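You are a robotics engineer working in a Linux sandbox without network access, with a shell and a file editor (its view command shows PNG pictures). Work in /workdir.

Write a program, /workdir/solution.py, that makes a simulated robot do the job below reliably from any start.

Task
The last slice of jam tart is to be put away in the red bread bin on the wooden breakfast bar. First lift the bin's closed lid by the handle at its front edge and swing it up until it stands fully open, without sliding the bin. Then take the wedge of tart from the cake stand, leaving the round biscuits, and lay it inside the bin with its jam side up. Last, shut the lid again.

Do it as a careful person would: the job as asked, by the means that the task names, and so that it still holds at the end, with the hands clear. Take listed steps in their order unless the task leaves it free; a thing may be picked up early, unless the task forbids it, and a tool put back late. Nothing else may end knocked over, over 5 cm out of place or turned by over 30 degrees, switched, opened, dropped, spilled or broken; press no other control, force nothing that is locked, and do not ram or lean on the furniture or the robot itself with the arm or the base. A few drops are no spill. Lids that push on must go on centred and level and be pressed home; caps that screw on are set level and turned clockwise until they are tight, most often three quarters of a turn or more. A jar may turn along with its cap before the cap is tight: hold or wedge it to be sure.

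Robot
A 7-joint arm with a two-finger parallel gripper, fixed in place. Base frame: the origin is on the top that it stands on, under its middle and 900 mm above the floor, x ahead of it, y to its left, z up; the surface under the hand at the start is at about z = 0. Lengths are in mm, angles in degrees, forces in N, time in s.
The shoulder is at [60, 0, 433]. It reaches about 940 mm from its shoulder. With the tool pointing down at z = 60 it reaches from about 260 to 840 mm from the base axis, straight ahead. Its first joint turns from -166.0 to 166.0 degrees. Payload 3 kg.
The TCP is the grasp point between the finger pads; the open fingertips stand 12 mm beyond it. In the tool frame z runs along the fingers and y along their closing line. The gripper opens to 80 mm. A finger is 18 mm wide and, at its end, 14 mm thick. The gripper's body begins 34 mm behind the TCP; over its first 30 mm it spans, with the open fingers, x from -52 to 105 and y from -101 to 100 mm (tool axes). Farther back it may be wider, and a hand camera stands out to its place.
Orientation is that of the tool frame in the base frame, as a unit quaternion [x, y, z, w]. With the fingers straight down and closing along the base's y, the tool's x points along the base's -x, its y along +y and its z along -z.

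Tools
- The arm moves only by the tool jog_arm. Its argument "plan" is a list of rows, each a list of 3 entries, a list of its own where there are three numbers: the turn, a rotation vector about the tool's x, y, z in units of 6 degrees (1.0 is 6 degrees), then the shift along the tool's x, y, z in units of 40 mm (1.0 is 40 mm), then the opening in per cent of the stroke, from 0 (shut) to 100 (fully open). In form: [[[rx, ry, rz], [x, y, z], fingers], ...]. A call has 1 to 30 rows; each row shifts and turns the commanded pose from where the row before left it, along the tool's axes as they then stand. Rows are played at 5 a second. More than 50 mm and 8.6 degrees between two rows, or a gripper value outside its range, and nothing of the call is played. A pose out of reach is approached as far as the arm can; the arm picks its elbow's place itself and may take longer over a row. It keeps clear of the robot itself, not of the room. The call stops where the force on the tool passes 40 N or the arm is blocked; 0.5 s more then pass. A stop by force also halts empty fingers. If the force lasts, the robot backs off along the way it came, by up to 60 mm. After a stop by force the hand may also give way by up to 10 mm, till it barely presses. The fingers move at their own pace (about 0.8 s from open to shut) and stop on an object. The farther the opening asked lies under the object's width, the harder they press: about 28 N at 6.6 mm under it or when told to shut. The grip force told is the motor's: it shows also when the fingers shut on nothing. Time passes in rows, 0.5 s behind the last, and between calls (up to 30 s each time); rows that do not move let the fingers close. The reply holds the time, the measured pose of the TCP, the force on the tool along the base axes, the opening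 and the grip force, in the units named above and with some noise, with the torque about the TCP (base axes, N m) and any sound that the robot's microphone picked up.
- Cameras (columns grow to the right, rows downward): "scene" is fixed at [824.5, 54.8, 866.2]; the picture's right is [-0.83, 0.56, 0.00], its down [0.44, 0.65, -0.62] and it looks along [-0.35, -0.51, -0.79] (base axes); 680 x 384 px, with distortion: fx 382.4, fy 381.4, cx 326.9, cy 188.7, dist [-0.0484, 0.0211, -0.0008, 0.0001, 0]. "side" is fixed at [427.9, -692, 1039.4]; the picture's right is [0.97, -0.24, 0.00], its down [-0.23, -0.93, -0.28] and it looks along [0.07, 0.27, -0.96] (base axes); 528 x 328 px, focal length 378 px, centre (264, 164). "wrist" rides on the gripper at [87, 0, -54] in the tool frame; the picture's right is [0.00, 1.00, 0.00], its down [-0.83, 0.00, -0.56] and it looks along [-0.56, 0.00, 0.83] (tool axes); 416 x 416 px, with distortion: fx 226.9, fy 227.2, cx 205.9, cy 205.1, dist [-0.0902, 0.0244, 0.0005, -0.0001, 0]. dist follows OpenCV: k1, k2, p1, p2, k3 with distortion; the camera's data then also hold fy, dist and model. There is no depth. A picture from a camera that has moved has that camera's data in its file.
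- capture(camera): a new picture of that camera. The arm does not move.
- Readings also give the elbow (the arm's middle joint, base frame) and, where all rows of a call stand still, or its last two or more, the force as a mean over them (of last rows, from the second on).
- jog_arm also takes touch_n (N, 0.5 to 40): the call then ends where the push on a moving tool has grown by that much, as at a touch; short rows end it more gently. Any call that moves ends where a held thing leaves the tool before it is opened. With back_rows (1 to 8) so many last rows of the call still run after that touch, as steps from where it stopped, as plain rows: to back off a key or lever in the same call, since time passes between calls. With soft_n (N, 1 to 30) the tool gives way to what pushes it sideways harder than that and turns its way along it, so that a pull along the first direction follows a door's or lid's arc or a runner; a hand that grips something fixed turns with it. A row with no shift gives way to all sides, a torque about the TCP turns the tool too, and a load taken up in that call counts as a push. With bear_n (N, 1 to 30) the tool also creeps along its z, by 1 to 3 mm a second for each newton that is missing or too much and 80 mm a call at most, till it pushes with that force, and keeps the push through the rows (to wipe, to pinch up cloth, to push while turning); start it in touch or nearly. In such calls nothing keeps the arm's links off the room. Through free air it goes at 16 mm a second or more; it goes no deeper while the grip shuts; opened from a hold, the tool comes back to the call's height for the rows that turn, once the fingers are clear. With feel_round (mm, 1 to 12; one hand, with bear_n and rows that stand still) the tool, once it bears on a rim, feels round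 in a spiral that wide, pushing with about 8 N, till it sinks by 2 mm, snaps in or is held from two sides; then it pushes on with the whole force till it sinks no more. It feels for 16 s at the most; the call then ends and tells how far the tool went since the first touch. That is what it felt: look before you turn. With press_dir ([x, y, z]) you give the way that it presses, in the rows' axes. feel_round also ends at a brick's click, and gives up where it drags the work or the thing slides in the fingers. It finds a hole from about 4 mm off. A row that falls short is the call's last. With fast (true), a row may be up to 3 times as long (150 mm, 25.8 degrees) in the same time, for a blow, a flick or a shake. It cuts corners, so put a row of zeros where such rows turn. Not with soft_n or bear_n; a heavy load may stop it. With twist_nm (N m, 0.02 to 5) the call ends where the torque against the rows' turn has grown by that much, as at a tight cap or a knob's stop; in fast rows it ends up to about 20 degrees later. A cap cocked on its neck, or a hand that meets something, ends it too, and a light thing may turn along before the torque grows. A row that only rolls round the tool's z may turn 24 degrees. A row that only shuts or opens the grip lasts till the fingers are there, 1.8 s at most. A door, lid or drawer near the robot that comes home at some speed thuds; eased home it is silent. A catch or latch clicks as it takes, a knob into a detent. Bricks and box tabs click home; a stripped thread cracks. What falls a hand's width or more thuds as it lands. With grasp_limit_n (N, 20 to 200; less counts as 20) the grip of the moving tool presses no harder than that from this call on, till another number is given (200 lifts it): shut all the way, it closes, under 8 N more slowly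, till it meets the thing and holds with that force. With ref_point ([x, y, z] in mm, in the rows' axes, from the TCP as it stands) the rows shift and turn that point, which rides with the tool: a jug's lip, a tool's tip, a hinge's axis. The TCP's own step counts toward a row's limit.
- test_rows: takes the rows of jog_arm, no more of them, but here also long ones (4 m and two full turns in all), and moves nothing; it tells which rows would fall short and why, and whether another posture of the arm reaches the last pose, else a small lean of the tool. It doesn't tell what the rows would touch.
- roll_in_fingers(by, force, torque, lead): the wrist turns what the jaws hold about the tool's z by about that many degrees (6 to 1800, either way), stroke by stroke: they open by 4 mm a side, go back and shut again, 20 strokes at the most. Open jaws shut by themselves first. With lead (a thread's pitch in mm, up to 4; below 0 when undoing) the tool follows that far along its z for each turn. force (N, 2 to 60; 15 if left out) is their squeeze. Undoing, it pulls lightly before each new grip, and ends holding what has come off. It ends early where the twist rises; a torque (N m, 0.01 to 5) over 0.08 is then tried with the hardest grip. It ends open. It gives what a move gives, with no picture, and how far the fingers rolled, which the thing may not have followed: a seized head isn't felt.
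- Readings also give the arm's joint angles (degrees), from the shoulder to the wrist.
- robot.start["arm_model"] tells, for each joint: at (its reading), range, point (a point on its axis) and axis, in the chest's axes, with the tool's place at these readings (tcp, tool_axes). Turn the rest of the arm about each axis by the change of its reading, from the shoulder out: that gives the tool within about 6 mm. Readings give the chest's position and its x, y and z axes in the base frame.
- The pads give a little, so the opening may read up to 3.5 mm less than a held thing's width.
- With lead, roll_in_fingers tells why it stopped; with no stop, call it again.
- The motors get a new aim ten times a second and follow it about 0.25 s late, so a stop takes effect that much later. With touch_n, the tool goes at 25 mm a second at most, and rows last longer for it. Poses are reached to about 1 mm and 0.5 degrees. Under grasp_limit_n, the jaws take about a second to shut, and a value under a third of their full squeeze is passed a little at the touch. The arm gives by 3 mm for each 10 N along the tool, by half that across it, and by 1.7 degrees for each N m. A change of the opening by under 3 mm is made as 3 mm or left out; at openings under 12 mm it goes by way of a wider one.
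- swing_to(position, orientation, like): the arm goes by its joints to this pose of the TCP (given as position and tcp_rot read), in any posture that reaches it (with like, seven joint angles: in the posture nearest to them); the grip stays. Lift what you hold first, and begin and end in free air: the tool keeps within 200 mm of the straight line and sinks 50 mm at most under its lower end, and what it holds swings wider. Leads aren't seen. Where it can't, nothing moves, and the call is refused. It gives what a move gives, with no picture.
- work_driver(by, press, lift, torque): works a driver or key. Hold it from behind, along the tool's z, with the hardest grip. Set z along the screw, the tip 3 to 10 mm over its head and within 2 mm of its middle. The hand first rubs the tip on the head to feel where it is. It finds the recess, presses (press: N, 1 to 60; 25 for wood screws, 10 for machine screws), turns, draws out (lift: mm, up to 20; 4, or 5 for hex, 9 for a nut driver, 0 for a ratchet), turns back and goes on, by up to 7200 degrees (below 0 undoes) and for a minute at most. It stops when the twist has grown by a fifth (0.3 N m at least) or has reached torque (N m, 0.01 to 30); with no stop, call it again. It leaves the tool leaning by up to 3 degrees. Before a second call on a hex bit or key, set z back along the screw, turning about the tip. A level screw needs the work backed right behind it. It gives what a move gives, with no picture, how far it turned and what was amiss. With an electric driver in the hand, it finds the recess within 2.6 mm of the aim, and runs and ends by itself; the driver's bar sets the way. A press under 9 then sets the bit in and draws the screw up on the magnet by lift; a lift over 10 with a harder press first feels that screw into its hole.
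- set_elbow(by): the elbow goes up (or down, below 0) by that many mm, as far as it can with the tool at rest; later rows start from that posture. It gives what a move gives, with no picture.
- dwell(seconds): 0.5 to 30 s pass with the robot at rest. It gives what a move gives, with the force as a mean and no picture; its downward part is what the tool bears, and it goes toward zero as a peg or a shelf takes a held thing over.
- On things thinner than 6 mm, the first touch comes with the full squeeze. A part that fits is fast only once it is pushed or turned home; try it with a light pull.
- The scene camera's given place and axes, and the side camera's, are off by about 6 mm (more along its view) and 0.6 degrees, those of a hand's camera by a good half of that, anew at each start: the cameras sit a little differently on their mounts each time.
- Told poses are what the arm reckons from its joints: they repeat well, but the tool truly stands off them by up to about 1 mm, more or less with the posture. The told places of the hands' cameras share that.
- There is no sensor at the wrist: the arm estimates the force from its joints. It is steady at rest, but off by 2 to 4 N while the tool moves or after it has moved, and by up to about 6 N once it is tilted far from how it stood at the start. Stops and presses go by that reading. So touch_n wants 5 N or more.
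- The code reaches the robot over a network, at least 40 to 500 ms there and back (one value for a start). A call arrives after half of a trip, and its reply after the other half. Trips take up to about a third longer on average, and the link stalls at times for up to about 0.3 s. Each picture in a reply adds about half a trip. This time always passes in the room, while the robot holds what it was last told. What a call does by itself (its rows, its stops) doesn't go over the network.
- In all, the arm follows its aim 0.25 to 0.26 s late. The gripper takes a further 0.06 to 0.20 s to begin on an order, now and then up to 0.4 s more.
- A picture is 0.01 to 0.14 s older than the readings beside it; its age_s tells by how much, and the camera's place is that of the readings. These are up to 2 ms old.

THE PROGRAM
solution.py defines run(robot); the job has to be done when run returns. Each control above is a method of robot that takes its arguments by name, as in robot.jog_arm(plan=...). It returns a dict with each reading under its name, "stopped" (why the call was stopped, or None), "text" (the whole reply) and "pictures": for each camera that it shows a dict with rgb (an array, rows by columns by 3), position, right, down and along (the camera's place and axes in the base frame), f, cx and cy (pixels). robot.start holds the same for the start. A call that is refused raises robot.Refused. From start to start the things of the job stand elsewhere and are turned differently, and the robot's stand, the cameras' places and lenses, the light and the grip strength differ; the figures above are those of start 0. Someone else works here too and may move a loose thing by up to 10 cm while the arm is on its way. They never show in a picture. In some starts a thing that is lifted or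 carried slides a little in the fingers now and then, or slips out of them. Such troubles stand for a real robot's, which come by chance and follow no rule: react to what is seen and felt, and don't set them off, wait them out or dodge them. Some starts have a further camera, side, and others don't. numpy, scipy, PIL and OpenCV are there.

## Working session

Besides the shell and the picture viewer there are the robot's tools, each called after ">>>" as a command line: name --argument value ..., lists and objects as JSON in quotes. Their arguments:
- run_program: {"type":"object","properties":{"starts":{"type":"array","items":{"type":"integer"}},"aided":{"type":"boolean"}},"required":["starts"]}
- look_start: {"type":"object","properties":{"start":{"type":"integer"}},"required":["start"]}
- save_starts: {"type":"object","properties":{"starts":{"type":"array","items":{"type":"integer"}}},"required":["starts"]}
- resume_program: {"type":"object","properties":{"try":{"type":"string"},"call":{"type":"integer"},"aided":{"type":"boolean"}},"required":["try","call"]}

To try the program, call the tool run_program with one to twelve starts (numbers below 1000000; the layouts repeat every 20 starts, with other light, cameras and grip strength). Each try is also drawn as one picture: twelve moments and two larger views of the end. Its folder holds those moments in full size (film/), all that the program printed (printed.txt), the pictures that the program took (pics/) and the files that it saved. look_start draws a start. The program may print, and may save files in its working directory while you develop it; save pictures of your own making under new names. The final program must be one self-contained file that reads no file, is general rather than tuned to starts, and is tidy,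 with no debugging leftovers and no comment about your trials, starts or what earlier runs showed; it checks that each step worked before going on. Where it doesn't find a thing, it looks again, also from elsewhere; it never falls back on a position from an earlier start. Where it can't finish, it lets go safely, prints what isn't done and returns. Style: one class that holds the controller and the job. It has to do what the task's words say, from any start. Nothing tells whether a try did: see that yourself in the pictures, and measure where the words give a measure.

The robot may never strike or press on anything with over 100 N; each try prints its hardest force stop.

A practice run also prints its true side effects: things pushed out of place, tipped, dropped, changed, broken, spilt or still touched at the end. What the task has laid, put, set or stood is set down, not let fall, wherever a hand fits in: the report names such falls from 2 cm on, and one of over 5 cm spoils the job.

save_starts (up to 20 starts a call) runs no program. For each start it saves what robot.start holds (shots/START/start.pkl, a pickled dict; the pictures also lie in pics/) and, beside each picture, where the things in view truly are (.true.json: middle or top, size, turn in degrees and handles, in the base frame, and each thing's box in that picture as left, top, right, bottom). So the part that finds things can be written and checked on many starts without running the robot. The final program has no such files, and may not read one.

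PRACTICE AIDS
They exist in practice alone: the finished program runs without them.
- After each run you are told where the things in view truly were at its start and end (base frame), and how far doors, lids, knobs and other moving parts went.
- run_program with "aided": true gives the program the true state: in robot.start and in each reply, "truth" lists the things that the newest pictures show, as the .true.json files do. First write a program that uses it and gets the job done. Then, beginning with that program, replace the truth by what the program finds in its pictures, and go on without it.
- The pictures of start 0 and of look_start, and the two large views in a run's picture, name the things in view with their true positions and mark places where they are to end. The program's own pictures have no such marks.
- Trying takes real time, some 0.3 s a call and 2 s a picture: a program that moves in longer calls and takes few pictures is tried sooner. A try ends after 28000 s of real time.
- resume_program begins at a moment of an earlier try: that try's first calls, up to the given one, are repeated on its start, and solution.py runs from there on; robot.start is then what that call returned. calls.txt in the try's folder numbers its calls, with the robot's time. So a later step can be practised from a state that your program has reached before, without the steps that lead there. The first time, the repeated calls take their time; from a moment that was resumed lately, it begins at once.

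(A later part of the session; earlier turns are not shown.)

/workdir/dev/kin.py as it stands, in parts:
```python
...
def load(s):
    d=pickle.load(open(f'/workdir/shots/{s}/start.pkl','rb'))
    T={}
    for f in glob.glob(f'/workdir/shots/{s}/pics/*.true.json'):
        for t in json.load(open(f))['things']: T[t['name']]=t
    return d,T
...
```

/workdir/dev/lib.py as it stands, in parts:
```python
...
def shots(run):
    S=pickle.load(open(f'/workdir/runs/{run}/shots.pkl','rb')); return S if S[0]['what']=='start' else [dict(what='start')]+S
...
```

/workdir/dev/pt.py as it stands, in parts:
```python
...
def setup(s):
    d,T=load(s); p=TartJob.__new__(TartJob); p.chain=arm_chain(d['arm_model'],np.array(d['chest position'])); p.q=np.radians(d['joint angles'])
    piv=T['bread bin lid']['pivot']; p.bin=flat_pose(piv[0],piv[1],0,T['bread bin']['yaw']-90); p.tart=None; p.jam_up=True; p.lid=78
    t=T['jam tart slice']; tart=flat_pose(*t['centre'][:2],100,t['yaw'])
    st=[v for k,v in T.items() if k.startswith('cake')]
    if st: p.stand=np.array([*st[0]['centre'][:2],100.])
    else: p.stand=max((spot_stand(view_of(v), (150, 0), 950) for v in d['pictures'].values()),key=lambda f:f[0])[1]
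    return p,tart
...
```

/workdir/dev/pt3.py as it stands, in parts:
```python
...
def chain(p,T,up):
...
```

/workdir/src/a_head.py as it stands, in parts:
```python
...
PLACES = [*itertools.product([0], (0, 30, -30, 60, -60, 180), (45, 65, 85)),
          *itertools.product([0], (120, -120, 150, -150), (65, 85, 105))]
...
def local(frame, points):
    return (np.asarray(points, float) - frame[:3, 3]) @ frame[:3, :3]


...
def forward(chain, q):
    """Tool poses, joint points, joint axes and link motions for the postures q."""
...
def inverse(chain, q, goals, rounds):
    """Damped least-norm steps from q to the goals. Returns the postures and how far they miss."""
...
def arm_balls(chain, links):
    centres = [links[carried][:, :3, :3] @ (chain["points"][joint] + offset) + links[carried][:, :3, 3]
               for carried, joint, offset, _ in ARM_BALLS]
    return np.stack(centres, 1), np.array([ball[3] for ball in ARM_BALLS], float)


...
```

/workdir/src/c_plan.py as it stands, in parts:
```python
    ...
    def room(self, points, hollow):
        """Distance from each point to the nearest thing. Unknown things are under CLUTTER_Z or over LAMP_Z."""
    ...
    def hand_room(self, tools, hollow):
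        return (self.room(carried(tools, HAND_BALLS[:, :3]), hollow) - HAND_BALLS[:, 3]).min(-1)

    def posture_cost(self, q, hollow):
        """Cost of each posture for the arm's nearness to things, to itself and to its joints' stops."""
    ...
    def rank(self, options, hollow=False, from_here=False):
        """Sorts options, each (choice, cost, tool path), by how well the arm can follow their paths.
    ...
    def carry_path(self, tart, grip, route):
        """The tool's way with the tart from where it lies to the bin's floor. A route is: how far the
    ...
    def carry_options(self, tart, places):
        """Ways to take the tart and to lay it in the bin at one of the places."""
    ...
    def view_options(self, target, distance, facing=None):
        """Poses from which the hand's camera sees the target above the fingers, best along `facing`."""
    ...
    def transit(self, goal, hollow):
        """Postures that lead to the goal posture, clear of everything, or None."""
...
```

```bash
cd /workdir && for s in 146 151 154; do echo "=== $s"; awk '{t=$0; sub(/^[0-9]+ /,"",t); k=substr(t,1,11); if (k==p && (k ~ /swing|NO OPT/)) {n++} else { if(n) print "   (+" n " more)"; n=0; print substr($0,1,190)}; p=k}' runs/040_start$s/log.txt | grep -v '  lid ' | grep -v 'changed' | tail -n +8 | head -75; done
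```

```text
=== 146
58 #8 tart True sh 0.97 up d [ 1.   0.5  0.  -0.2] err [ 0.9  0.2 -0.5 -0.5]
60 #9 tart True sh 0.96 up d [ 0.3 -0.   0.  -0. ] err [ 1.2  0.2 -0.5 -0.6]
62 #10 tart True sh 0.94 up d [-0.7 -0.2  0.   0.1] err [ 0.4  0.  -0.5 -0.5]
65 #11 held 0 0.0 m 0.8 49.8/0.1 tilt 0 slid [ 0.4  0.  -0.5 -0.5]
65 reach True
81 pinch True W 40.7 asked 39.6 hand [ 2.2 -0.3 14.3] [40.7] 41.1/1.5 40.8/0.8 40.8/0.6 40.8/0.6 40.8/0.6 40.8/0.3 [44.5] 44.7/0.1 [39.8] 40.2/1.2 39.9/1.2 39.9/1.2 39.9/1.2 39.9/1.6 39.9/1.
90 rake-free DROP at [273.  230.6 139.5] r 279
92    text: ow a turn about the tool's z of: [240.0, -200.0]
chest position: [-0.0, -0.1, 433.0]
chest axes: [[1.0, 0.0, 0.0], [0.0, 1.0, 0.0], [0.0, 0.0, 1.0]]
heard: thud
102 #12 tart True sh 0.97 DOWN d [-24.  -60.4 -20.  -26.3] err [-1.1 -0.3 -0.5  0. ]
110 measured True [326.9 266.1   0. ] head 118 up [0. 0.] true tilt 180 err [-1.1 -0.5 -0.5  0.4]
118 grip -1.0 0 [-103.  136.  290.   56.    0.]
118 #15 tart True sh 0.83 DOWN d [ 0.5  0.7  0.  -0.7] err [-0.7  0.2 -0.5 -0.3]
120 #16 tart True sh 0.86 DOWN d [-0.3  0.   0.   0. ] err [-0.9  0.3 -0.5 -0.3]
121 #17 tart True sh 0.86 DOWN d [ 0.  -0.2  0.   0.1] err [-0.9  0.  -0.5 -0.2]
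124 #18 held 0 0.0 m 0.85 48.9/0.1 tilt 180 slid [-0.9  0.  -0.5 -0.2]
124 reach True
126    stop: stopped in row 1: the held thing left the tool; th F [0.1 0.4 2.1]
135    stop: stopped in row 1: the held thing left the tool; th F [0.1 0.3 2.2]
144    stop: stopped in row 1: the held thing left the tool; th F [0.1 0.3 2.2]
151 pinch True W 40.4 asked 38.7 hand [ 3.9  0.2 13.4] [40.4] 40.2/0.7 40.2/0.6 40.2/0.6 40.2/0.8 40.2/0.8 40.2/1.1 [43.9] 44.1/0.0 [39.8] 37.5/3.3 40.8/1.5 39.6/0.2 39.6/0.1 39.6/0.5 39.6/0
154 #19 held 0 0.0 m 0.77 39.0/1.0 tilt 180 slid [-0.9 -0.9  0.3  0.8]
159 #20 held 28 17.8 m 0.63 39.0/1.1 tilt 180 slid [ 0.1 -0.6  0.2  0.1]
164 #21 held -4 4.6 m 0.7 39.0/0.8 tilt 180 slid [-0.3 -0.2  0.3  0.7]
168 #22 held 4 2.7 m 0.76 39.0/1.2 tilt 180 slid [ 0.6 -1.   0.2  0.7]
184 #23 tart True sh 0.98 DOWN d [ 0.1  0.9  0.  -1. ] err [ 0.4 -1.  -0.5 -0.3]
194 measured True [135.6   0.6  30. ] head 14 up [0. 0.] true tilt 180 err [ 0.1 -0.6 -0.5 -0.1]
202 grip 1.0 -52 1
202 #26 tart True sh 0.89 DOWN d [-1.6 -0.2  0.  -0.6] err [-1.4 -0.7 -0.5 -0.6]
205 #27 tart True sh 0.74 DOWN d [-0.2 -0.4  0.  -0.1] err [-1.7 -1.1 -0.5 -0.8]
206 #28 tart False
206 reach False
216 #29 tart True sh 0.97 DOWN d [ 1.4 -0.   0.   0.6] err [-0.3 -1.2 -0.5 -0.1]
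226 measured True [135.2   0.2  30. ] head 14 up [0. 0.] true tilt 180 err [-0.4 -0.8 -0.5 -0. ]
235 grip 1.0 -52 1
235 #32 tart True sh 0.88 DOWN d [-0.9 -0.   0.  -0.4] err [-1.3 -0.8 -0.5 -0.4]
237 #33 tart True sh 0.72 DOWN d [-0.4 -0.2  0.  -0.4] err [-1.7 -1.  -0.5 -0.9]
239 #34 tart True sh 0.67 DOWN d [0.6 0.5 0.  0.8] err [-1.1 -0.5 -0.5 -0.1]
244 #35 held 0 0.0 m 0.83 57.0/0.1 tilt 180 slid [-1.1 -0.5 -0.5 -0.1]
244 reach True
246    stop: stopped in row 1: the held thing left the tool; th F [-2.  -2.6  2.7]
261 pinch True W 48.2 asked 47.1 hand [21.9  0.5 15.4] [48.2] 48.0/0.9 48.0/0.7 48.0/1.2 48.0/1.2 48.0/0.9 48.0/0.6 [51.7] 52.2/0.1 [47.5] 47.4/1.5 47.4/1.0 47.4/1.3 47.4/1.4 47.4/1.5 47.4/1
285 #36 held -20 0.0 m 0.81 47.4/0.6 tilt 86 slid [  3.8  -2.    5.  155.6]
300 #37 tart True sh 0.92 up d [ 6.2 -6.1  0.   1.4] err [-1.4 -1.1 -0.5  0.1]
305 measured True [142.   -4.3  30. ] head 15 up [0. 0.] true tilt 0 err [-1.5 -1.3 -0.5  0.1]
315 grip 1.0 -12 [-15.  85. 245.  56.   0.]
315 #40 tart True sh 0.88 up d [1.8 0.7 0.  0.1] err [ 0.3 -0.6 -0.5  0.2]
317 #41 tart True sh 0.88 up d [ 0.3  0.2  0.  -0.1] err [ 0.6 -0.4 -0.5  0.1]
319 #42 tart True sh 0.84 up d [-0.5 -0.   0.   0.1] err [ 0.1 -0.4 -0.5  0.2]
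322 #43 held 0 0.0 m 0.61 48.9/0.0 tilt 0 slid [ 0.1 -0.4 -0.5  0.2]
322 reach True
324    stop: stopped in row 1: the held thing left the tool; th F [-0.2 -0.   1.6]
333    stop: stopped in row 1: the held thing left the tool; th F [-0.2 -0.1  1.8]
339 pinch True W 40.4 asked 38.4 hand [ 5.2 -0.5 14.7] [40.4] 40.2/0.9 40.2/1.4 40.2/0.3 40.2/0.7 40.2/0.6 40.2/0.9 [43.9] 44.1/0.1 [39.8] 39.0/1.9 38.7/1.7 38.7/1.6 38.7/1.5 38.7/1.6 38.7/0
341 #44 held 4 2.8 m 0.53 38.7/1.1 tilt 0 slid [ 0.1 -0.4  0.   0.2]
344 #45 held 4 2.8 m 0.53 38.7/1.4 tilt 0 slid [0.3 0.1 0.5 0.2]
346 #46 held 4 2.8 m 0.53 38.7/1.8 tilt 0 slid [-0.1  0.1  0.7  0.1]
349 #47 held 4 2.8 m 0.58 38.7/1.3 tilt 0 slid [ 0.2 -0.5 -0.1  0.1]
357 swing False [ -5.7  32.2  11.5   0.3 122.1 -48.6 -37.5] None
   (+5 more)
357 NO OPTION look_from_above
357 swing False [ -3.6  -2.7  35.6  55.6 102.1 -53.7 -96. ] None
   (+5 more)
357 NO OPTION look_from_above
357 swing False [ -5.3  32.6  11.5  -0.1 122.2 -48.6 -37.1] None
   (+5 more)
357 NO OPTION look_from_above
364 swing True [ 9.1  0.1 -9.3 -0.1 -0.1  0.2 -0.3] None
364 #48 tart True sh 0.87 up d [-0.4  0.5  0.   0. ] err [-0.2 -0.  -0.5  0.1]
=== 151
54 #8 tart True sh 0.93 up d [ 0.9 -2.2  0.  -0.4] err [-0.   0.3 -0.5 -0.4]
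57 #9 tart True sh 0.93 up d [-0.1 -0.1  0.   0. ] err [-0.1  0.2 -0.5 -0.4]
58 #10 tart True sh 0.91 up d [-0.2 -0.2  0.   0.2] err [-0.3 -0.  -0.5 -0.2]
63 #11 held 0 0.0 m 0.7 48.9/0.1 tilt 0 slid [-0.3 -0.  -0.5 -0.2]
63 reach True
71 pinch True W 40.8 asked 40.6 hand [ 2.4  0.6 15.1] [40.8] 39.5/3.8 42.0/0.0 36.3/2.9 40.9/0.7 40.7/0.5 40.9/1.4
82 rake-free DROP at [277.9 199.3 134.9] r 268
83    text: low a turn about the tool's z of: [230.0, -200.0]
chest position: [0.0, -0.0, 433.0]
chest axes: [[1.0, 0.0, 0.0], [0.0, 1.0, 0.0], [0.0, 0.0, 1.0]]
heard: thud
94 #12 tart True sh 0.9 DOWN d [-60.9 -31.7 -10.   -4.2] err [-1.  -3.7  5.5  2.4]
105 measured True [348.4 218.2   2.1] head 166 up [4.6 2.5] true tilt 175 err [ 0.5 -0.4 -2.4  0.6]
112 grip 1.0 -12 [-136.  140.  285.  120.    1.]
112 #15 tart True sh 0.98 DOWN d [-0.1  0.1  0.  -0. ] err [ 0.4 -0.3 -2.4  0.6]
114 #16 tart True sh 0.97 DOWN d [-0.1  0.2  0.   0.1] err [ 0.3 -0.1 -2.4  0.7]
116 #17 tart True sh 0.95 DOWN d [-0.  -0.1 -0.  -0.1] err [ 0.3 -0.2 -2.4  0.7]
119 #18 held 0 0.0 m 0.77 50.0/0.2 tilt 175 slid [ 0.3 -0.2 -2.4  0.7]
119 reach True
120    stop: stopped in row 1: the held thing left the tool; th F [ 0.6 -1.4  0.2]
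127 pinch True W 40.4 asked 39.8 hand [ 4.8  0.3 13.7] [40.4] 40.1/1.4 40.1/1.3 40.1/1.0 40.1/1.1 40.1/1.7 40.1/1.6
130 #19 held -44 44.0 m 0.41 40.1/1.2 tilt 179 slid [-0.7  0.6 -1.6 -0.6]
141 swing True [-8.6  0.3  8.6 -0.   1.   0.2 -0.8] None
141 #20 tart True sh 0.71 DOWN d [ -6.4 -10.    0.    2.5] err [-5.2 -8.9 15.5  1.9]
148 measured True [348.8 218.9   2.1] head 166 up [4.4 2.5] true tilt 175 err [ 0.9  0.1 -2.4  0.1]
155 grip 1.0 0 [-121.  143.  245.   56.    0.]
155 #23 tart True sh 0.95 DOWN d [ 0.2 -0.2  0.   0.1] err [ 1.2 -0.1 -2.4  0.2]
157 #24 tart True sh 0.93 DOWN d [ 0.1 -0.  -0.  -0.1] err [ 1.3 -0.1 -2.4  0.2]
159 #25 tart True sh 0.91 DOWN d [-0.2  0.1  0.  -0.1] err [ 1.1  0.  -2.4  0.1]
162 #26 held 0 0.0 m 0.69 48.1/0.1 tilt 175 slid [ 1.1  0.  -2.4  0.1]
162 reach True
164    stop: stopped in row 1: the held thing left the tool; th F [ 1.1 -1.   0.8]
170 pinch True W 38.8 asked 37.5 hand [ 1.4 -0.5 10.8] [38.8] 37.8/1.8 37.8/1.5 37.8/1.6 37.8/1.7 37.8/0.9 37.8/1.0
173 #27 held 0 0.0 m 0.7 37.8/1.9 tilt 180 slid [ 0.3 -0.5 -2.2  0.1]
176 #28 held 0 0.0 m 0.72 37.8/1.4 tilt 180 slid [ 0.7  0.3 -2.6  0.1]
187 #29 held 0 0.0 m 0.42 37.8/1.1 tilt 180 slid [-0.3  0.1 -2.2 -0.4]
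190 #30 held 8 5.5 m 0.49 37.8/1.8 tilt 179 slid [-0.1  0.7 -2.9 -0.2]
199 swing False [ 10.3  41.5 -12.2  15.9  25.3 -76.8  43.1] None
   (+5 more)
199 NO OPTION look_from_above
199 swing False [ 14.   19.2  21.   47.5  18.9 -65.4 -37.5] None
   (+5 more)
199 NO OPTION look_from_above
199 swing False [-10.   31.2  21.5   8.6 178.2  -4.4 -35. ] None
   (+5 more)
199 NO OPTION look_from_above
210 #31 tart True sh 0.95 DOWN d [ 5.2  2.2  0.  -0.5] err [ 4.4  0.8 -0.5  0.2]
216 measured True [142.6   1.3  30. ] head 45 up [0. 0.] true tilt 180 err [-0.4  0.2 -0.5  0.4]
221 grip 1.0 -52 1
221 #34 tart True sh 0.94 DOWN d [-2.3 -0.8  0.  -0.2] err [-2.7 -0.6 -0.5  0.2]
223 #35 tart True sh 1.0 DOWN d [-0.3  0.3  0.   0.1] err [-3.  -0.3 -0.5  0.3]
225 #36 tart True sh 0.81 DOWN d [ 0.7 -0.2  0.   0. ] err [-2.3 -0.4 -0.5  0.3]
228 #37 held 0 0.0 m 0.85 56.7/0.1 tilt 180 slid [-2.3 -0.4 -0.5  0.3]
228 reach True
230    stop: stopped in row 1: the held thing left the tool; th F [-0.1  0.5 -1.2]
236 pinch True W 47.5 asked 46.5 hand [20.2  0.1 16.1] [47.5] 46.6/1.3 46.8/1.6 46.8/1.4 46.8/1.7 46.8/1.7 46.8/1.5
266 LOST at [ 330.6 -116.5  117.6]
277 #38 tart True sh 0.97 DOWN d [-19.8  -8.2   0.  178.6] err [-0.3  1.5 -0.5  0.9]
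284 measured True [131.2 -20.8  25.9] head -137 up [ 0.  -7.2] true tilt 180 err [ 1.7  0.5 -4.6  1. ]
284 NO OPTION turn_tart
291 grip -1.0 12 [-43. 115. 245.  56.   0.]
291 #41 tart True sh 0.76 DOWN d [-1.8 -1.5  0.   0.3] err [-0.1 -1.1 -4.5  1.2]
293 #42 tart True sh 0.79 DOWN d [ 0.1 -0.3  0.  -0. ] err [ 0.  -1.4 -4.4  1.2]
295 #43 tart True sh 0.72 DOWN d [-1.1  0.1 -0.   0.3] err [-1.1 -1.3 -4.4  1.5]
298    stop: stopped in row 7: the force on the tool passed its F [1.3 1.2 1. ]
299 reach False
314 #44 tart True sh 0.98 DOWN d [ 0.3  0.8 -0.  -0.7] err [-0.8 -0.5 -4.5  0.9]
327 measured True [132.6 -19.6  30. ] head -137 up [0. 0.] true tilt 180 err [-0.1  0.5 -0.5  0.8]
327 NO OPTION turn_tart
332 grip -1.0 32 [-43. 115. 245.  56.   0.]
332 #47 tart True sh 0.84 DOWN d [ 3.1 -0.1  0.  -0.4] err [ 3.   0.5 -0.5  0.3]
334 #48 tart True sh 0.78 DOWN d [-0.3  0.1  0.   0.3] err [ 2.7  0.5 -0.5  0.6]
336 #49 tart True sh 0.71 DOWN d [ 0.2 -0.3  0.   0. ] err [ 2.9  0.2 -0.5  0.6]
340 #50 held 0 0.0 m 0.93 48.1/0.0 tilt 180 slid [ 2.9  0.2 -0.5  0.6]
340 reach True
=== 154
70 #8 tart True sh 0.98 up d [-0.  -0.2  0.   0.1] err [-0.3 -0.1 -0.5 -0.1]
72 #9 tart True sh 0.97 up d [-0.  -0.1  0.   0.1] err [-0.3 -0.2 -0.5 -0. ]
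75 #10 tart True sh 0.95 up d [-0.6  0.1  0.  -0. ] err [-1.  -0.1 -0.5 -0. ]
79 #11 held 0 0.0 m 0.79 49.0/0.1 tilt 0 slid [-1.  -0.1 -0.5 -0. ]
79 reach True
81    stop: stopped in row 1: the held thing left the tool; th F [-0.9 -0.1 -0.2]
92    stop: stopped in row 1: the held thing left the tool; th F [-0.8 -0.2 -0.2]
110 pinch True W 40.8 asked 38.5 hand [ 4.1  0.  14.9] [40.8] 37.8/2.9 40.9/0.5 40.9/0.4 40.9/0.3 40.9/0.9 40.9/0.3 [44.6] 45.1/0.0 [39.8] 34.3/1.9 39.5/0.8 39.5/0.3 39.5/0.7 39.5/0.8 39.5/0
124 LOST at [504.8 249.6 136.1]
126 rake-free DROP at [273.7 224.5 136.6] r 281
139 #12 tart True sh 0.74 up d [ 20.9 -23.1 -20.  -13. ] err [ 0.4  1.3 -0.5  0.7]
153 measured True [268.2 253.7   0. ] head 136 up [0. 0.] true tilt 0 err [ 0.3  1.4 -0.5  0.9]
158 grip 1.0 12 [ 44.  85. 290.  56.   0.]
158 #15 tart True sh 0.7 up d [ 1.  -0.2  0.  -0.2] err [ 1.3  1.2 -0.5  0.7]
161 #16 tart True sh 0.75 up d [ 0.1 -0.1  0.  -0. ] err [ 1.4  1.1 -0.5  0.7]
164 #17 tart True sh 0.77 up d [ 0.5 -0.2  0.  -0.1] err [ 1.8  0.9 -0.5  0.6]
167 #18 held 0 0.0 m 0.56 50.0/0.0 tilt 0 slid [ 1.8  0.9 -0.5  0.6]
167 reach True
188 pinch True W 40.1 asked 36.8 hand [ 3.7 -0.4 15. ] [40.1] 39.9/0.3 39.9/0.3 39.9/0.2 39.9/0.1 39.9/0.1 39.9/0.2 [43.6] 44.1/0.0 [38.8] 37.4/1.4 37.1/1.3 37.1/1.7 37.1/1.3 37.1/1.6 37.1/0
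191 #19 held 0 0.0 m 0.56 37.1/1.2 tilt 1 slid [ 2.8  0.2 -0.3  0.6]
195 #20 held 0 0.0 m 0.69 37.1/1.2 tilt 1 slid [2.2 0.4 0.4 1.2]
200 #21 held 0 0.0 m 0.81 37.1/1.7 tilt 0 slid [ 2.5  0.  -0.4  0.6]
206 #22 held 0 0.0 m 0.72 37.1/1.0 tilt 1 slid [ 2.7 -0.3 -0.1  0.5]
219 #23 tart True sh 0.76 up d [-1.2  1.   0.  -0.6] err [ 0.2 -0.8 -0.5 -0.1]
```

```bash
cd /workdir && ls dev; cat dev/lib.py | head -50; cat dev/pt9.py | head -60
```

```text
a.png
cam.py
ch.py
cl.py
crop.py
ed.py
edge.py
ev.py
ev10.py
ev11.py
ev12.py
ev13.py
ev14.py
ev15.py
ev2.py
ev3.py
ev4.py
ev5.py
ev6.py
ev7.py
ev8.py
ev9.py
exp12.py
exp_bal.py
gaphead.py
head.py
kin.py
lib.py
m_scene0.png
m_scene1.png
m_side0.png
m_side1.png
m_wrist.png
mont.py
mounts.pkl
ortho.py
ov.py
pad.py
plantest.py
plantest2.py
pt.py
pt2.py
pt3.py
pt4.py
pt5.py
pt6.py
pt7.py
pt8.py
pt9.py
set.py
shape.py
shape2.py
show.py
sol_020.py
summ.py
t1.py
t2.py
t3.py
t4.py
t5.py
t6.py
t7.py
t8.py
t9.py
tart_g.pkl
tart_g0.5.pkl
tart_g1.0.pkl
top.py
v.py
import sys,pickle,glob,time
sys.path.insert(0,'/workdir/dev')
from mont import mont
from scipy import ndimage
from scipy.spatial import ConvexHull
FAINT_EDGE=0.02
exec(open('/workdir/src/a_head.py').read())
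exec(open('/workdir/src/a2_see.py').read())
np.set_printoptions(precision=2,suppress=True,linewidth=200)
def shots(run):
    S=pickle.load(open(f'/workdir/runs/{run}/shots.pkl','rb')); return S if S[0]['what']=='start' else [dict(what='start')]+S
def bgr(pic):
    v=np.array([[pic["f"], 0, pic["cx"]], [0, pic.get("fy", pic["f"]), pic["cy"]], [0, 0, 1]])
    return cv2.undistort(np.ascontiguousarray(pic['rgb'][...,::-1]),v,np.array(pic.get('dist',[0]*5),float))
def tartpose(s):
    t=s['truth']['jam tart slice']; return flat_pose(*t['centre'][:2],t['foot_top_z'][0],t['yaw'])
def binpose(s):
    piv=s['truth']['bread bin lid']['pivot']; return flat_pose(piv[0],piv[1],0,s['truth']['bread bin']['yaw']-90)
def dots(im,spots,k=1,col=(0,255,0),r=1):
    for p in spots:
        if np.all(np.abs(p)<5000): cv2.circle(im,tuple(int(round(v*16)) for v in (p+0.5)*k-0.5),16*r,col,-1,cv2.LINE_AA,4)
    return im
RUNS=['015_start11']+[f'016_start{i}' for i in (2,6,8,12,16,18)]

def calib(S,idx,spread=(6,6,6,.4,.4,.4)):
    v0=view_of(S[0]['pics']['wrist']) if 'pics' in S[0] else None
    E=np.linalg.inv(S[0]['tool'])@v0['eye'] if v0 else pickle.load(open('/workdir/dev/mounts.pkl','rb'))[0]
    V=[dict(v0,gap=S[0]['gap'])] if v0 else []
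    V+=[dict(view_of(S[i]['pic']),gap=S[i]['gap']) for i in idx]; sc=0; seen=np.linalg.inv(E)
    for v in V:
        P,D=pad_edges(v['gap']); _,n=across(v,seen,P,D); soft=cv2.GaussianBlur(v['light'],(0,0),1.5); q=pixels(v,apply(seen,P)-MOUNT_SHIFTS[:,None])
        sc=sc+(sample(soft,q+3*n)-sample(soft,q-3*n)).mean(1)
    C=pose(MOUNT_SHIFTS[sc.argmax()])
    val,share=fit_edges(V,'light',lambda v,s:pad_edges(v['gap']),lambda x,v:np.linalg.inv(E@C@nudge(x)),np.array(spread),(4,2,2))
    return E,C@nudge(val),share
def wview(s,E,mount):
    v=view_of(s['pic']); v['gap']=s['gap']; v['pic']=s['pic']; v['tool']=v['eye']@np.linalg.inv(E); v['eye']=v['eye']@mount
    mask_hand(v,np.linalg.inv(E@mount),s['gap']); return v
SK=flat_pose(0,1.55,0,-1.9)
def err(F,T): d=np.linalg.inv(T)@F; return np.array([*d[:3,3],yaw_of(d)])
from pt import *
rng=np.random.default_rng(int(sys.argv[1]))
def Z(p,c): return p.support(np.array([*c[:2],20])) if local(p.bin,c)[0]<215 else 0
for s in range(int(sys.argv[1]),20,2):
    p,tart=setup(s); p.balance=13; p.tart=tart
    (grip,route),_=p.rank(p.carry_options(tart,PLACES),True)[0]
    way=np.array(p.carry_path(tart,np.eye(4),route)); W=local(p.bin,way[:,:3,3])
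    out=[]
    for k in range(3,14):
        if p.support(way[k,:3,3])==STAND_Z: continue
        c=way[k,:3,3]+rng.normal(0,25,3); c[2]=20
        T=flat_pose(*c[:2],Z(p,c),rng.uniform(0,360))
        if bin_distance(local(p.bin,apply(T,TART_OUTLINE+(0,0,15))),True).min()<0: continue
        b=local(p.bin,c); o=''
        for liked in (0,60,-60,0):
            p.tart=T
            if p.rank(p.carry_options(T,PLACES),True): o+='.'; break
            r=p.rank(p.rake_options(T,liked),True)
            if not r: break
            P=r[0][0]; d=P[3][:3,3]-P[2][:3,3]; e=T[:3,3]+d*(1-10/np.linalg.norm(d)); T=flat_pose(*e[:2],Z(p,e),yaw_of(T)+rng.normal(0,15)); o+='r'
        out.append(o if o.endswith('.') else o+f'X({b[0]:.0f},{b[1]:.0f},r{np.linalg.norm(c[:2]-p.stand[:2]):.0f})')
    print(s,*out,flush=True)
```

```bash
cd /workdir && grep pinch runs/040_start154/log.txt; ls runs/040_start154; cat runs/040_start154/printed.txt; echo; python3 - <<'E'
import glob,re
import numpy as np
rows=[]
for f in sorted(glob.glob('/workdir/runs/0[234]*/log.txt')):
    for l in open(f):
        if ' pinch ' in l and ' W ' in l:
            W=float(l.split(' W ')[1].split()[0])
            parts=re.findall(r'\[([\d.]+)\]((?: [\d.]+/-?[\d.]+)+)',l)
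            for k,(o,tr) in enumerate(parts):
                if k%2: continue
                g=[tuple(map(float,x.split('/'))) for x in tr.split()]
                rows.append((f.split('/')[-2],k//2,W,float(o),min(a for a,b in g),max(b for a,b in g),g[-1][0],np.mean([b for a,b in g[-4:]])))
for r in rows:
    if r[0][:3] in('039','040'): print(r[0],r[1],'W %.1f o %.1f under %.1f maxF %.1f endgap %+.1f F %.2f'%(r[2],r[3],r[3]-r[4],r[5],r[6]-r[3],r[7]))
E
```

```text
110 pinch True W 40.8 asked 38.5 hand [ 4.1  0.  14.9] [40.8] 37.8/2.9 40.9/0.5 40.9/0.4 40.9/0.3 40.9/0.9 40.9/0.3 [44.6] 45.1/0.0 [39.8] 34.3/1.9 39.5/0.8 39.5/0.3 39.5/0.7 39.5/0.8 39.5/0.8 [43.2] 43.8/0.1 [39.1] 39.2/1.4 38.8/1.2 38.8/1.3 38.8/1.1 38.8/0.9 38.8/0.7
188 pinch True W 40.1 asked 36.8 hand [ 3.7 -0.4 15. ] [40.1] 39.9/0.3 39.9/0.3 39.9/0.2 39.9/0.1 39.9/0.1 39.9/0.2 [43.6] 44.1/0.0 [38.8] 37.4/1.4 37.1/1.3 37.1/1.7 37.1/1.3 37.1/1.6 37.1/0.9
calls.txt
film
film.png
log.txt
pics
printed.txt
shots.pkl
solution.py
Not done: shut the lid (Done: in).

039_start120 0 W 40.8 o 40.8 under -0.2 maxF 1.9 endgap +0.2 F 1.08
039_start121 0 W 40.6 o 40.6 under 1.6 maxF 20.5 endgap +0.3 F 0.97
039_start121 0 W 40.3 o 40.3 under 3.5 maxF 15.9 endgap +0.3 F 1.00
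039_start122 0 W 40.3 o 40.3 under 0.3 maxF 1.2 endgap -0.3 F 0.42
039_start122 1 W 40.3 o 39.3 under 0.1 maxF 1.0 endgap +0.2 F 0.72
039_start122 2 W 40.3 o 38.6 under 0.6 maxF 2.2 endgap -0.6 F 1.43
039_start123 0 W 40.9 o 40.9 under -0.3 maxF 1.9 endgap +0.3 F 0.90
039_start123 0 W 40.1 o 40.1 under 0.0 maxF 1.4 endgap +0.0 F 1.20
039_start124 0 W 40.4 o 40.4 under -0.1 maxF 1.9 endgap +0.1 F 1.23
039_start125 0 W 40.7 o 40.7 under -0.4 maxF 2.4 endgap +0.4 F 1.00
039_start126 0 W 40.5 o 40.5 under -0.3 maxF 1.1 endgap +0.3 F 0.75
039_start126 1 W 40.5 o 39.9 under -0.5 maxF 1.7 endgap +0.5 F 0.88
039_start127 0 W 40.6 o 40.6 under 1.5 maxF 2.2 endgap -1.5 F 1.35
039_start128 0 W 40.4 o 40.4 under 2.7 maxF 32.8 endgap +0.1 F 0.80
039_start128 1 W 40.4 o 39.7 under 0.3 maxF 1.4 endgap -0.3 F 0.95
039_start129 0 W 40.7 o 40.7 under 5.3 maxF 11.1 endgap +0.4 F 0.57
039_start129 1 W 40.7 o 40.0 under -0.6 maxF 1.7 endgap +0.6 F 0.75
039_start129 2 W 40.7 o 39.4 under -0.6 maxF 2.4 endgap +0.6 F 1.25
039_start129 0 W 40.4 o 40.4 under -0.4 maxF 1.8 endgap +0.4 F 0.92
039_start130 0 W 40.6 o 40.6 under -0.3 maxF 1.0 endgap +0.4 F 0.68
039_start130 1 W 40.6 o 40.0 under 1.0 maxF 1.7 endgap +0.3 F 0.90
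039_start131 0 W 41.1 o 41.1 under 0.0 maxF 1.5 endgap +0.0 F 1.15
040_start142 0 W 40.5 o 40.5 under -0.3 maxF 0.8 endgap +0.3 F 0.40
040_start142 1 W 40.5 o 39.5 under 6.5 maxF 12.1 endgap -0.2 F 0.62
040_start142 2 W 40.5 o 38.8 under 0.7 maxF 2.1 endgap -0.7 F 1.55
040_start142 0 W 40.6 o 40.6 under 6.8 maxF 10.5 endgap -0.5 F 0.60
040_start142 1 W 40.6 o 39.7 under 0.3 maxF 1.6 endgap -0.3 F 0.80
040_start144 0 W 40.4 o 40.4 under 0.6 maxF 2.1 endgap -0.6 F 1.27
040_start144 0 W 40.6 o 40.6 under 1.0 maxF 1.2 endgap +0.2 F 0.85
040_start146 0 W 40.7 o 40.7 under -0.1 maxF 1.5 endgap +0.1 F 0.52
040_start146 1 W 40.7 o 39.8 under -0.1 maxF 1.6 endgap +0.1 F 1.30
040_start146 0 W 40.4 o 40.4 under 0.2 maxF 1.1 endgap -0.2 F 0.83
040_start146 1 W 40.4 o 39.8 under 2.3 maxF 3.3 endgap -0.2 F 0.35
040_start146 2 W 40.4 o 39.0 under 0.0 maxF 1.1 endgap +0.0 F 0.83
040_start146 0 W 48.2 o 48.2 under 0.2 maxF 1.2 endgap -0.2 F 0.97
040_start146 1 W 48.2 o 47.5 under 0.1 maxF 1.5 endgap -0.1 F 1.35
040_start146 0 W 40.4 o 40.4 under 0.2 maxF 1.4 endgap -0.2 F 0.62
040_start146 1 W 40.4 o 39.8 under 1.1 maxF 1.9 endgap -1.1 F 1.40
040_start148 0 W 40.1 o 40.1 under 0.8 maxF 1.6 endgap -0.8 F 1.40
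040_start148 0 W 40.7 o 40.7 under 0.9 maxF 1.7 endgap -0.9 F 1.30
040_start150 0 W 40.7 o 40.7 under -0.2 maxF 1.4 endgap +0.2 F 0.62
040_start150 1 W 40.7 o 39.9 under -0.1 maxF 1.3 endgap +0.1 F 0.75
040_start150 0 W 40.3 o 40.3 under 0.0 maxF 2.5 endgap +0.0 F 1.80
040_start151 0 W 40.8 o 40.8 under 4.5 maxF 3.8 endgap +0.1 F 1.38
040_start151 0 W 40.4 o 40.4 under 0.3 maxF 1.7 endgap -0.3 F 1.35
040_start151 0 W 38.8 o 38.8 under 1.0 maxF 1.8 endgap -1.0 F 1.30
040_start151 0 W 47.5 o 47.5 under 0.9 maxF 1.7 endgap -0.7 F 1.57
040_start151 0 W 38.7 o 38.7 under 0.5 maxF 2.3 endgap -0.5 F 1.53
040_start151 0 W 38.5 o 38.5 under 1.5 maxF 2.9 endgap -0.1 F 0.30
040_start153 0 W 40.8 o 40.8 under 0.1 maxF 1.2 endgap -0.1 F 0.83
040_start153 0 W 40.3 o 40.3 under 0.0 maxF 2.0 endgap +0.0 F 1.12
040_start154 0 W 40.8 o 40.8 under 3.0 maxF 2.9 endgap +0.1 F 0.48
040_start154 1 W 40.8 o 39.8 under 5.5 maxF 1.9 endgap -0.3 F 0.65
040_start154 2 W 40.8 o 39.1 under 0.3 maxF 1.4 endgap -0.3 F 1.00
040_start154 0 W 40.1 o 40.1 under 0.2 maxF 0.3 endgap -0.2 F 0.15
040_start154 1 W 40.1 o 38.8 under 1.7 maxF 1.7 endgap -1.7 F 1.38
040_start156 0 W 40.9 o 40.9 under -0.2 maxF 1.0 endgap +0.2 F 0.33
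040_start156 1 W 40.9 o 39.7 under 0.2 maxF 0.9 endgap +0.1 F 0.70
040_start156 2 W 40.9 o 39.0 under -0.3 maxF 1.9 endgap +0.3 F 1.32
040_start156 0 W 40.5 o 40.5 under 0.2 maxF 1.6 endgap -0.2 F 0.95
040_start158 0 W 40.9 o 40.9 under 1.4 maxF 2.0 endgap -1.4 F 1.25
040_start158 0 W 40.8 o 40.8 under 0.7 maxF 2.0 endgap -0.7 F 1.67
040_start158 0 W 40.5 o 40.5 under 1.0 maxF 2.0 endgap -1.0 F 1.70
```

```bash
cd /workdir && tail -32 runs/040_start146/calls.txt | cut -c1-220; cat dev/pt.py | head -40
```

```text
200 319.4 s capture
201 322.3 s jog_arm
202 322.6 s capture
203 324.1 s jog_arm
204 325.4 s dwell
205 326.6 s dwell
206 327.9 s dwell
207 329.1 s dwell
208 330.4 s dwell
209 331.8 s jog_arm
210 333.1 s jog_arm
211 334.4 s dwell
212 335.6 s dwell
213 336.9 s dwell
214 338.1 s dwell
215 339.3 s dwell
216 341.3 s jog_arm
217 341.5 s capture
218 343.5 s jog_arm
219 343.7 s capture
220 346.2 s jog_arm
221 346.5 s capture
222 349.2 s jog_arm
223 349.5 s capture
224 352.2 s jog_arm
225 353.3 s jog_arm
226 355.7 s jog_arm
227 357.0 s jog_arm
228 360.6 s swing_to
229 362.4 s swing_to
230 364.2 s swing_to
231 364.5 s capture
import sys,time; sys.path.insert(0,'/workdir/dev')
from kin import load
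import pickle,glob
exec(''.join(open(f'/workdir/src/{n}.py').read() for n in ('a_head','a2_see','b_ctl','c_plan','d_look','e_job')).replace("        cost += worst\n","        cost += worst; self.costs=np.sort(cost)\n"))
np.set_printoptions(precision=0,suppress=True,linewidth=200)
def setup(s):
    d,T=load(s); p=TartJob.__new__(TartJob); p.chain=arm_chain(d['arm_model'],np.array(d['chest position'])); p.q=np.radians(d['joint angles'])
    piv=T['bread bin lid']['pivot']; p.bin=flat_pose(piv[0],piv[1],0,T['bread bin']['yaw']-90); p.tart=None; p.jam_up=True; p.lid=78
    t=T['jam tart slice']; tart=flat_pose(*t['centre'][:2],100,t['yaw'])
    st=[v for k,v in T.items() if k.startswith('cake')]
    if st: p.stand=np.array([*st[0]['centre'][:2],100.])
    else: p.stand=max((spot_stand(view_of(v), (150, 0), 950) for v in d['pictures'].values()),key=lambda f:f[0])[1]
    return p,tart
if __name__=='__main__':
  for s in range(20):
    p,tart=setup(s); out=[]
    for h in range(-45,46,15):
        r=p.rank([((d,c[1]),cost,path) for d in (105,120,132) for c,cost,path in p.turn_options(p.bin@flat_pose(d,0,HINGE_Z,h),0)],hollow=True)
        out.append(f'{p.costs[0]:3.0f}({r[0][0][0]},{r[0][0][1]:2d})' if r else '     -     ')
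    print(f'{s:2d}',*out,local(p.bin,(0,0,0))[:2],local(p.bin,p.stand)[:2])
  path=np.array(p.turn_options(p.bin@flat_pose(120,0,HINGE_Z,0))[0][2]); print(p.hand_room(path,True)); print(local(p.bin,path[:,:3,3]).T)
```

```bash
cd /workdir/dev && cat > pt10.py <<'E'
from pt import *
def diag(p,goal,hollow):
    ends=np.array([p.q,goal]); vias=[ends]
    for rise in (70,150,260):
        tools=forward(p.chain,vias[-1])[0]
        spoke=(tools[:,:3,3]-p.chain["points"][0])*(1,1,0)
        tools[:,:3,3]+=0.25*spoke*(480/np.linalg.norm(spoke,axis=1,keepdims=True)-1)*(rise>70)
        tools[:,2,3]=forward(p.chain,ends)[0][:,2,3]+rise
        vias.append(inverse(p.chain,vias[-1],tools,8)[0])
    q=np.array([v[0] for v in vias]+[v[1] for v in vias[::-1]]); tools,_,_,links=forward(p.chain,q); c,r=arm_balls(p.chain,links)
    print('   hand',p.hand_room(tools,hollow),'arm',(p.room(c,hollow)-r).min(-1),'cost',p.posture_cost(q,hollow),'q',np.degrees(q[0]),np.degrees(q[3]))
for run in ('040_start146','040_start151'):
    S=pickle.load(open(f'/workdir/runs/{run}/shots.pkl','rb')); p,t=setup(int(run[9:])%20); p.balance=13
    s=S[42 if '146' in run else 25]; p.bin,p.stand,p.tart=s['bin'],s['stand'],s['tart']
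    places=PLACES if '146' in run else [(0,45,143)]
    r=p.rank(p.carry_options(p.tart,places),True)
    for (grip,route),Q in r[:3]:
        p.q=Q[-1]; T=p.carry_path(s['tart'],np.eye(4),route)[-1]; p.tart=T
        v=p.rank(p.view_options(T[:3,3],320,-p.bin[:3,:3]@(0.6,0,0.8)),True)
        ok=p.transit(v[0][1][0],True) is not None
        print(run,grip[0,0],grip[0,2],np.array(route),ok,local(p.bin,forward(p.chain,Q[-1:])[0][0][:3,3]))
        if not ok: diag(p,v[0][1][0],True)
E
python3 pt10.py
```

```text
Traceback (most recent call last):
  File "/workdir/dev/pt10.py", line 19, in <module>
    v=p.rank(p.view_options(T[:3,3],320,-p.bin[:3,:3]@(0.6,0,0.8)),True)
             ~~~~~~~~~~~~~~^^^^^^^^^^^^^^^^^^^^^^^^^^^^^^^^^^^^^^^
  File "<string>", line 984, in view_options
AttributeError: 'TartJob' object has no attribute 'camera'
```

```bash
cd /workdir/dev && sed -i "s/p.bin,p.stand,p.tart=s\['bin'\],s\['stand'\],s\['tart'\]/p.bin,p.stand,p.tart,p.camera=s['bin'],s['stand'],s['tart'],s['camera']/" pt10.py && python3 pt10.py
```

```text
040_start146 -0.8480480961564261 -0.5299192642332049 [ 15.  85. 245.  56.   0.] True [149.   3.  87.]
040_start146 -0.8480480961564261 -0.5299192642332049 [ 15.  85. 290.  56.   0.] True [149.   3.  87.]
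040_start146 -0.8480480961564261 -0.5299192642332049 [ 15.  85. 245.  56.   0.] True [149.   3.  87.]
040_start151 -0.9781476007338056 -0.20791169081775931 [-122.  143.  285.  120.    1.] False [247.  57.  97.]
   hand [ 28.  72. 110. 140. 191. 200. 128.  58.] arm [ 99.  50.  47.  45. -10.  18.  41.  48.] cost [   2. 1010.    6.    1. 1016.    2.    0.    0.] q [-15.  21. -24. 164. 102.  21.  -5.] [-41. -28. -15. 159.   8.  46.  75.]
040_start151 -1.0 0.0 [-122.  143.  245.   56.    0.] False [217.  57.  84.]
   hand [ 21.  35.  80. 151. 191. 200. 128.  58.] arm [ 76.  58.  49.  47. -13.  14.  37.  50.] cost [   6. 1010.    5.    1. 1019.    4.    0.    0.] q [-64.  29.  25. 170.  37. -20.  59.] [-33. -25. -13. 159.  -8.  41.  96.]
040_start151 -0.9781476007338056 -0.20791169081775931 [-122.  143.  285.  120.    1.] False [247.  57.  97.]
   hand [ 28.  69. 108. 135. 191. 200. 128.  58.] arm [ 99.  53.  50.  43. -14.  13.  37.  52.] cost [   2. 1010.    6.    1. 1019.    4.    0.    0.] q [-39.  19.  -2. 163. 102.  13.  -8.] [-56. -27.   1. 159.  17.  49.  69.]
```

```bash
cd /workdir/dev && python3 - <<'E'
s=open('pt10.py').read()
s=s.replace("for (grip,route),Q in r[:3]:","for (grip,route),Q in [x for x in r if '151' in run or (abs(x[0][0][0,2]+0.2)<0.05 and x[0][0][0,0]<0)][:3]:")
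open('pt10.py','w').write(s)
E
python3 pt10.py | head -8
```

```text
040_start151 -0.9781476007338056 -0.20791169081775931 [-122.  143.  285.  120.    1.] False [247.  57.  97.]
   hand [ 28.  72. 110. 140. 191. 200. 128.  58.] arm [ 99.  50.  47.  45. -10.  18.  41.  48.] cost [   2. 1010.    6.    1. 1016.    2.    0.    0.] q [-15.  21. -24. 164. 102.  21.  -5.] [-41. -28. -15. 159.   8.  46.  75.]
040_start151 -1.0 0.0 [-122.  143.  245.   56.    0.] False [217.  57.  84.]
   hand [ 21.  35.  80. 151. 191. 200. 128.  58.] arm [ 76.  58.  49.  47. -13.  14.  37.  50.] cost [   6. 1010.    5.    1. 1019.    4.    0.    0.] q [-64.  29.  25. 170.  37. -20.  59.] [-33. -25. -13. 159.  -8.  41.  96.]
040_start151 -0.9781476007338056 -0.20791169081775931 [-122.  143.  285.  120.    1.] False [247.  57.  97.]
   hand [ 28.  69. 108. 135. 191. 200. 128.  58.] arm [ 99.  53.  50.  43. -14.  13.  37.  52.] cost [   2. 1010.    6.    1. 1019.    4.    0.    0.] q [-39.  19.  -2. 163. 102.  13.  -8.] [-56. -27.   1. 159.  17.  49.  69.]
```

```bash
cd /workdir/dev && cat > pt11.py <<'E'
exec(open('pt10.py').read().split("for run in")[0])
run='040_start146'
S=pickle.load(open(f'/workdir/runs/{run}/shots.pkl','rb')); p,t=setup(6); p.balance=13
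s=S[40]; p.bin,p.stand,p.tart,p.camera=s['bin'],s['stand'],s['tart'],s['camera']
r=p.rank(p.carry_options(p.tart,PLACES),True)
print([(round(x[0][0][0,0],1),round(x[0][0][0,2],1),round(x[0][1][0])) for x in r[:12]],p.costs[:12])
for (grip,route),Q in r[:12]:
    p.q=Q[-1]; T=p.carry_path(s['tart'],np.eye(4),route)[-1]; p.tart=T
    v=p.rank(p.view_options(T[:3,3],320,-p.bin[:3,:3]@(0.6,0,0.8)),True)
    ok=p.transit(v[0][1][0],True) is not None
    print(ok,local(p.bin,forward(p.chain,Q[-1:])[0][0][:3,3]),np.degrees(p.q))
    if not ok: diag(p,v[0][1][0],True)
E
python3 pt11.py
```

```text
[(np.float64(-1.0), np.float64(-0.2), -15), (np.float64(-1.0), np.float64(-0.2), -15), (np.float64(-1.0), np.float64(-0.2), -15), (np.float64(-1.0), np.float64(-0.2), -15), (np.float64(-1.0), np.float64(-0.2), -15), (np.float64(-1.0), np.float64(-0.2), -15), (np.float64(1.0), np.float64(-0.2), -15), (np.float64(1.0), np.float64(-0.2), -15), (np.float64(1.0), np.float64(-0.2), -15), (np.float64(1.0), np.float64(-0.2), -15), (np.float64(-0.8), np.float64(-0.5), 15), (np.float64(-1.0), np.float64(-0.2), -15)] [17. 17. 18. 18. 21. 21. 23. 23. 24. 25. 25. 25.]
True [147.  -0.  86.] [-67.  27.  18. 150. 140.   3. -16.]
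True [147.  -0.  86.] [-67.  27.  18. 150. 140.   3. -16.]
True [147.  -0.  86.] [-67.  27.  18. 150. 140.   3. -16.]
True [147.  -0.  86.] [-67.  27.  18. 150. 140.   3. -16.]
True [147.  -0.  86.] [-67.  27.  18. 150. 140.   3. -16.]
True [147.  -0.  86.] [-67.  27.  18. 150. 140.   3. -16.]
False [147.  -0.  86.] [ -67.   27.   18.  150.  140.    3. -196.]
   hand [ 51.  66.  89. 138. 234. 207. 139.  75.] arm [72. 80. 81. 68. -2. 27. 53. 66.] cost [   1.    0. 1008. 1010. 1011.    1.    0.    0.] q [ -67.   27.   18.  150.  140.    3. -196.] [-139.   29.   97.  131.  154.  -33. -209.]
False [147.  -0.  86.] [ -67.   27.   18.  150.  140.    3. -196.]
   hand [ 51.  66.  89. 138. 234. 207. 139.  75.] arm [72. 80. 81. 68. -2. 27. 53. 66.] cost [   1.    0. 1008. 1010. 1011.    1.    0.    0.] q [ -67.   27.   18.  150.  140.    3. -196.] [-139.   29.   97.  131.  154.  -33. -209.]
False [147.  -0.  86.] [ -67.   27.   18.  150.  140.    3. -196.]
   hand [ 51.  66.  89. 138. 234. 207. 139.  75.] arm [72. 80. 81. 68. -2. 27. 53. 66.] cost [   1.    0. 1008. 1010. 1011.    1.    0.    0.] q [ -67.   27.   18.  150.  140.    3. -196.] [-139.   29.   97.  131.  154.  -33. -209.]
False [147.  -0.  86.] [ -67.   27.   18.  150.  140.    3. -196.]
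   hand [ 51.  66.  89. 138. 234. 207. 139.  75.] arm [72. 80. 81. 68. -2. 27. 53. 66.] cost [   1.    0. 1008. 1010. 1011.    1.    0.    0.] q [ -67.   27.   18.  150.  140.    3. -196.] [-139.   29.   97.  131.  154.  -33. -209.]
True [147.   3.  87.] [-29.  26. -27. 157.  91.  43.   1.]
True [147.  -0.  86.] [-67.  27.  18. 150. 140.   3. -16.]
```

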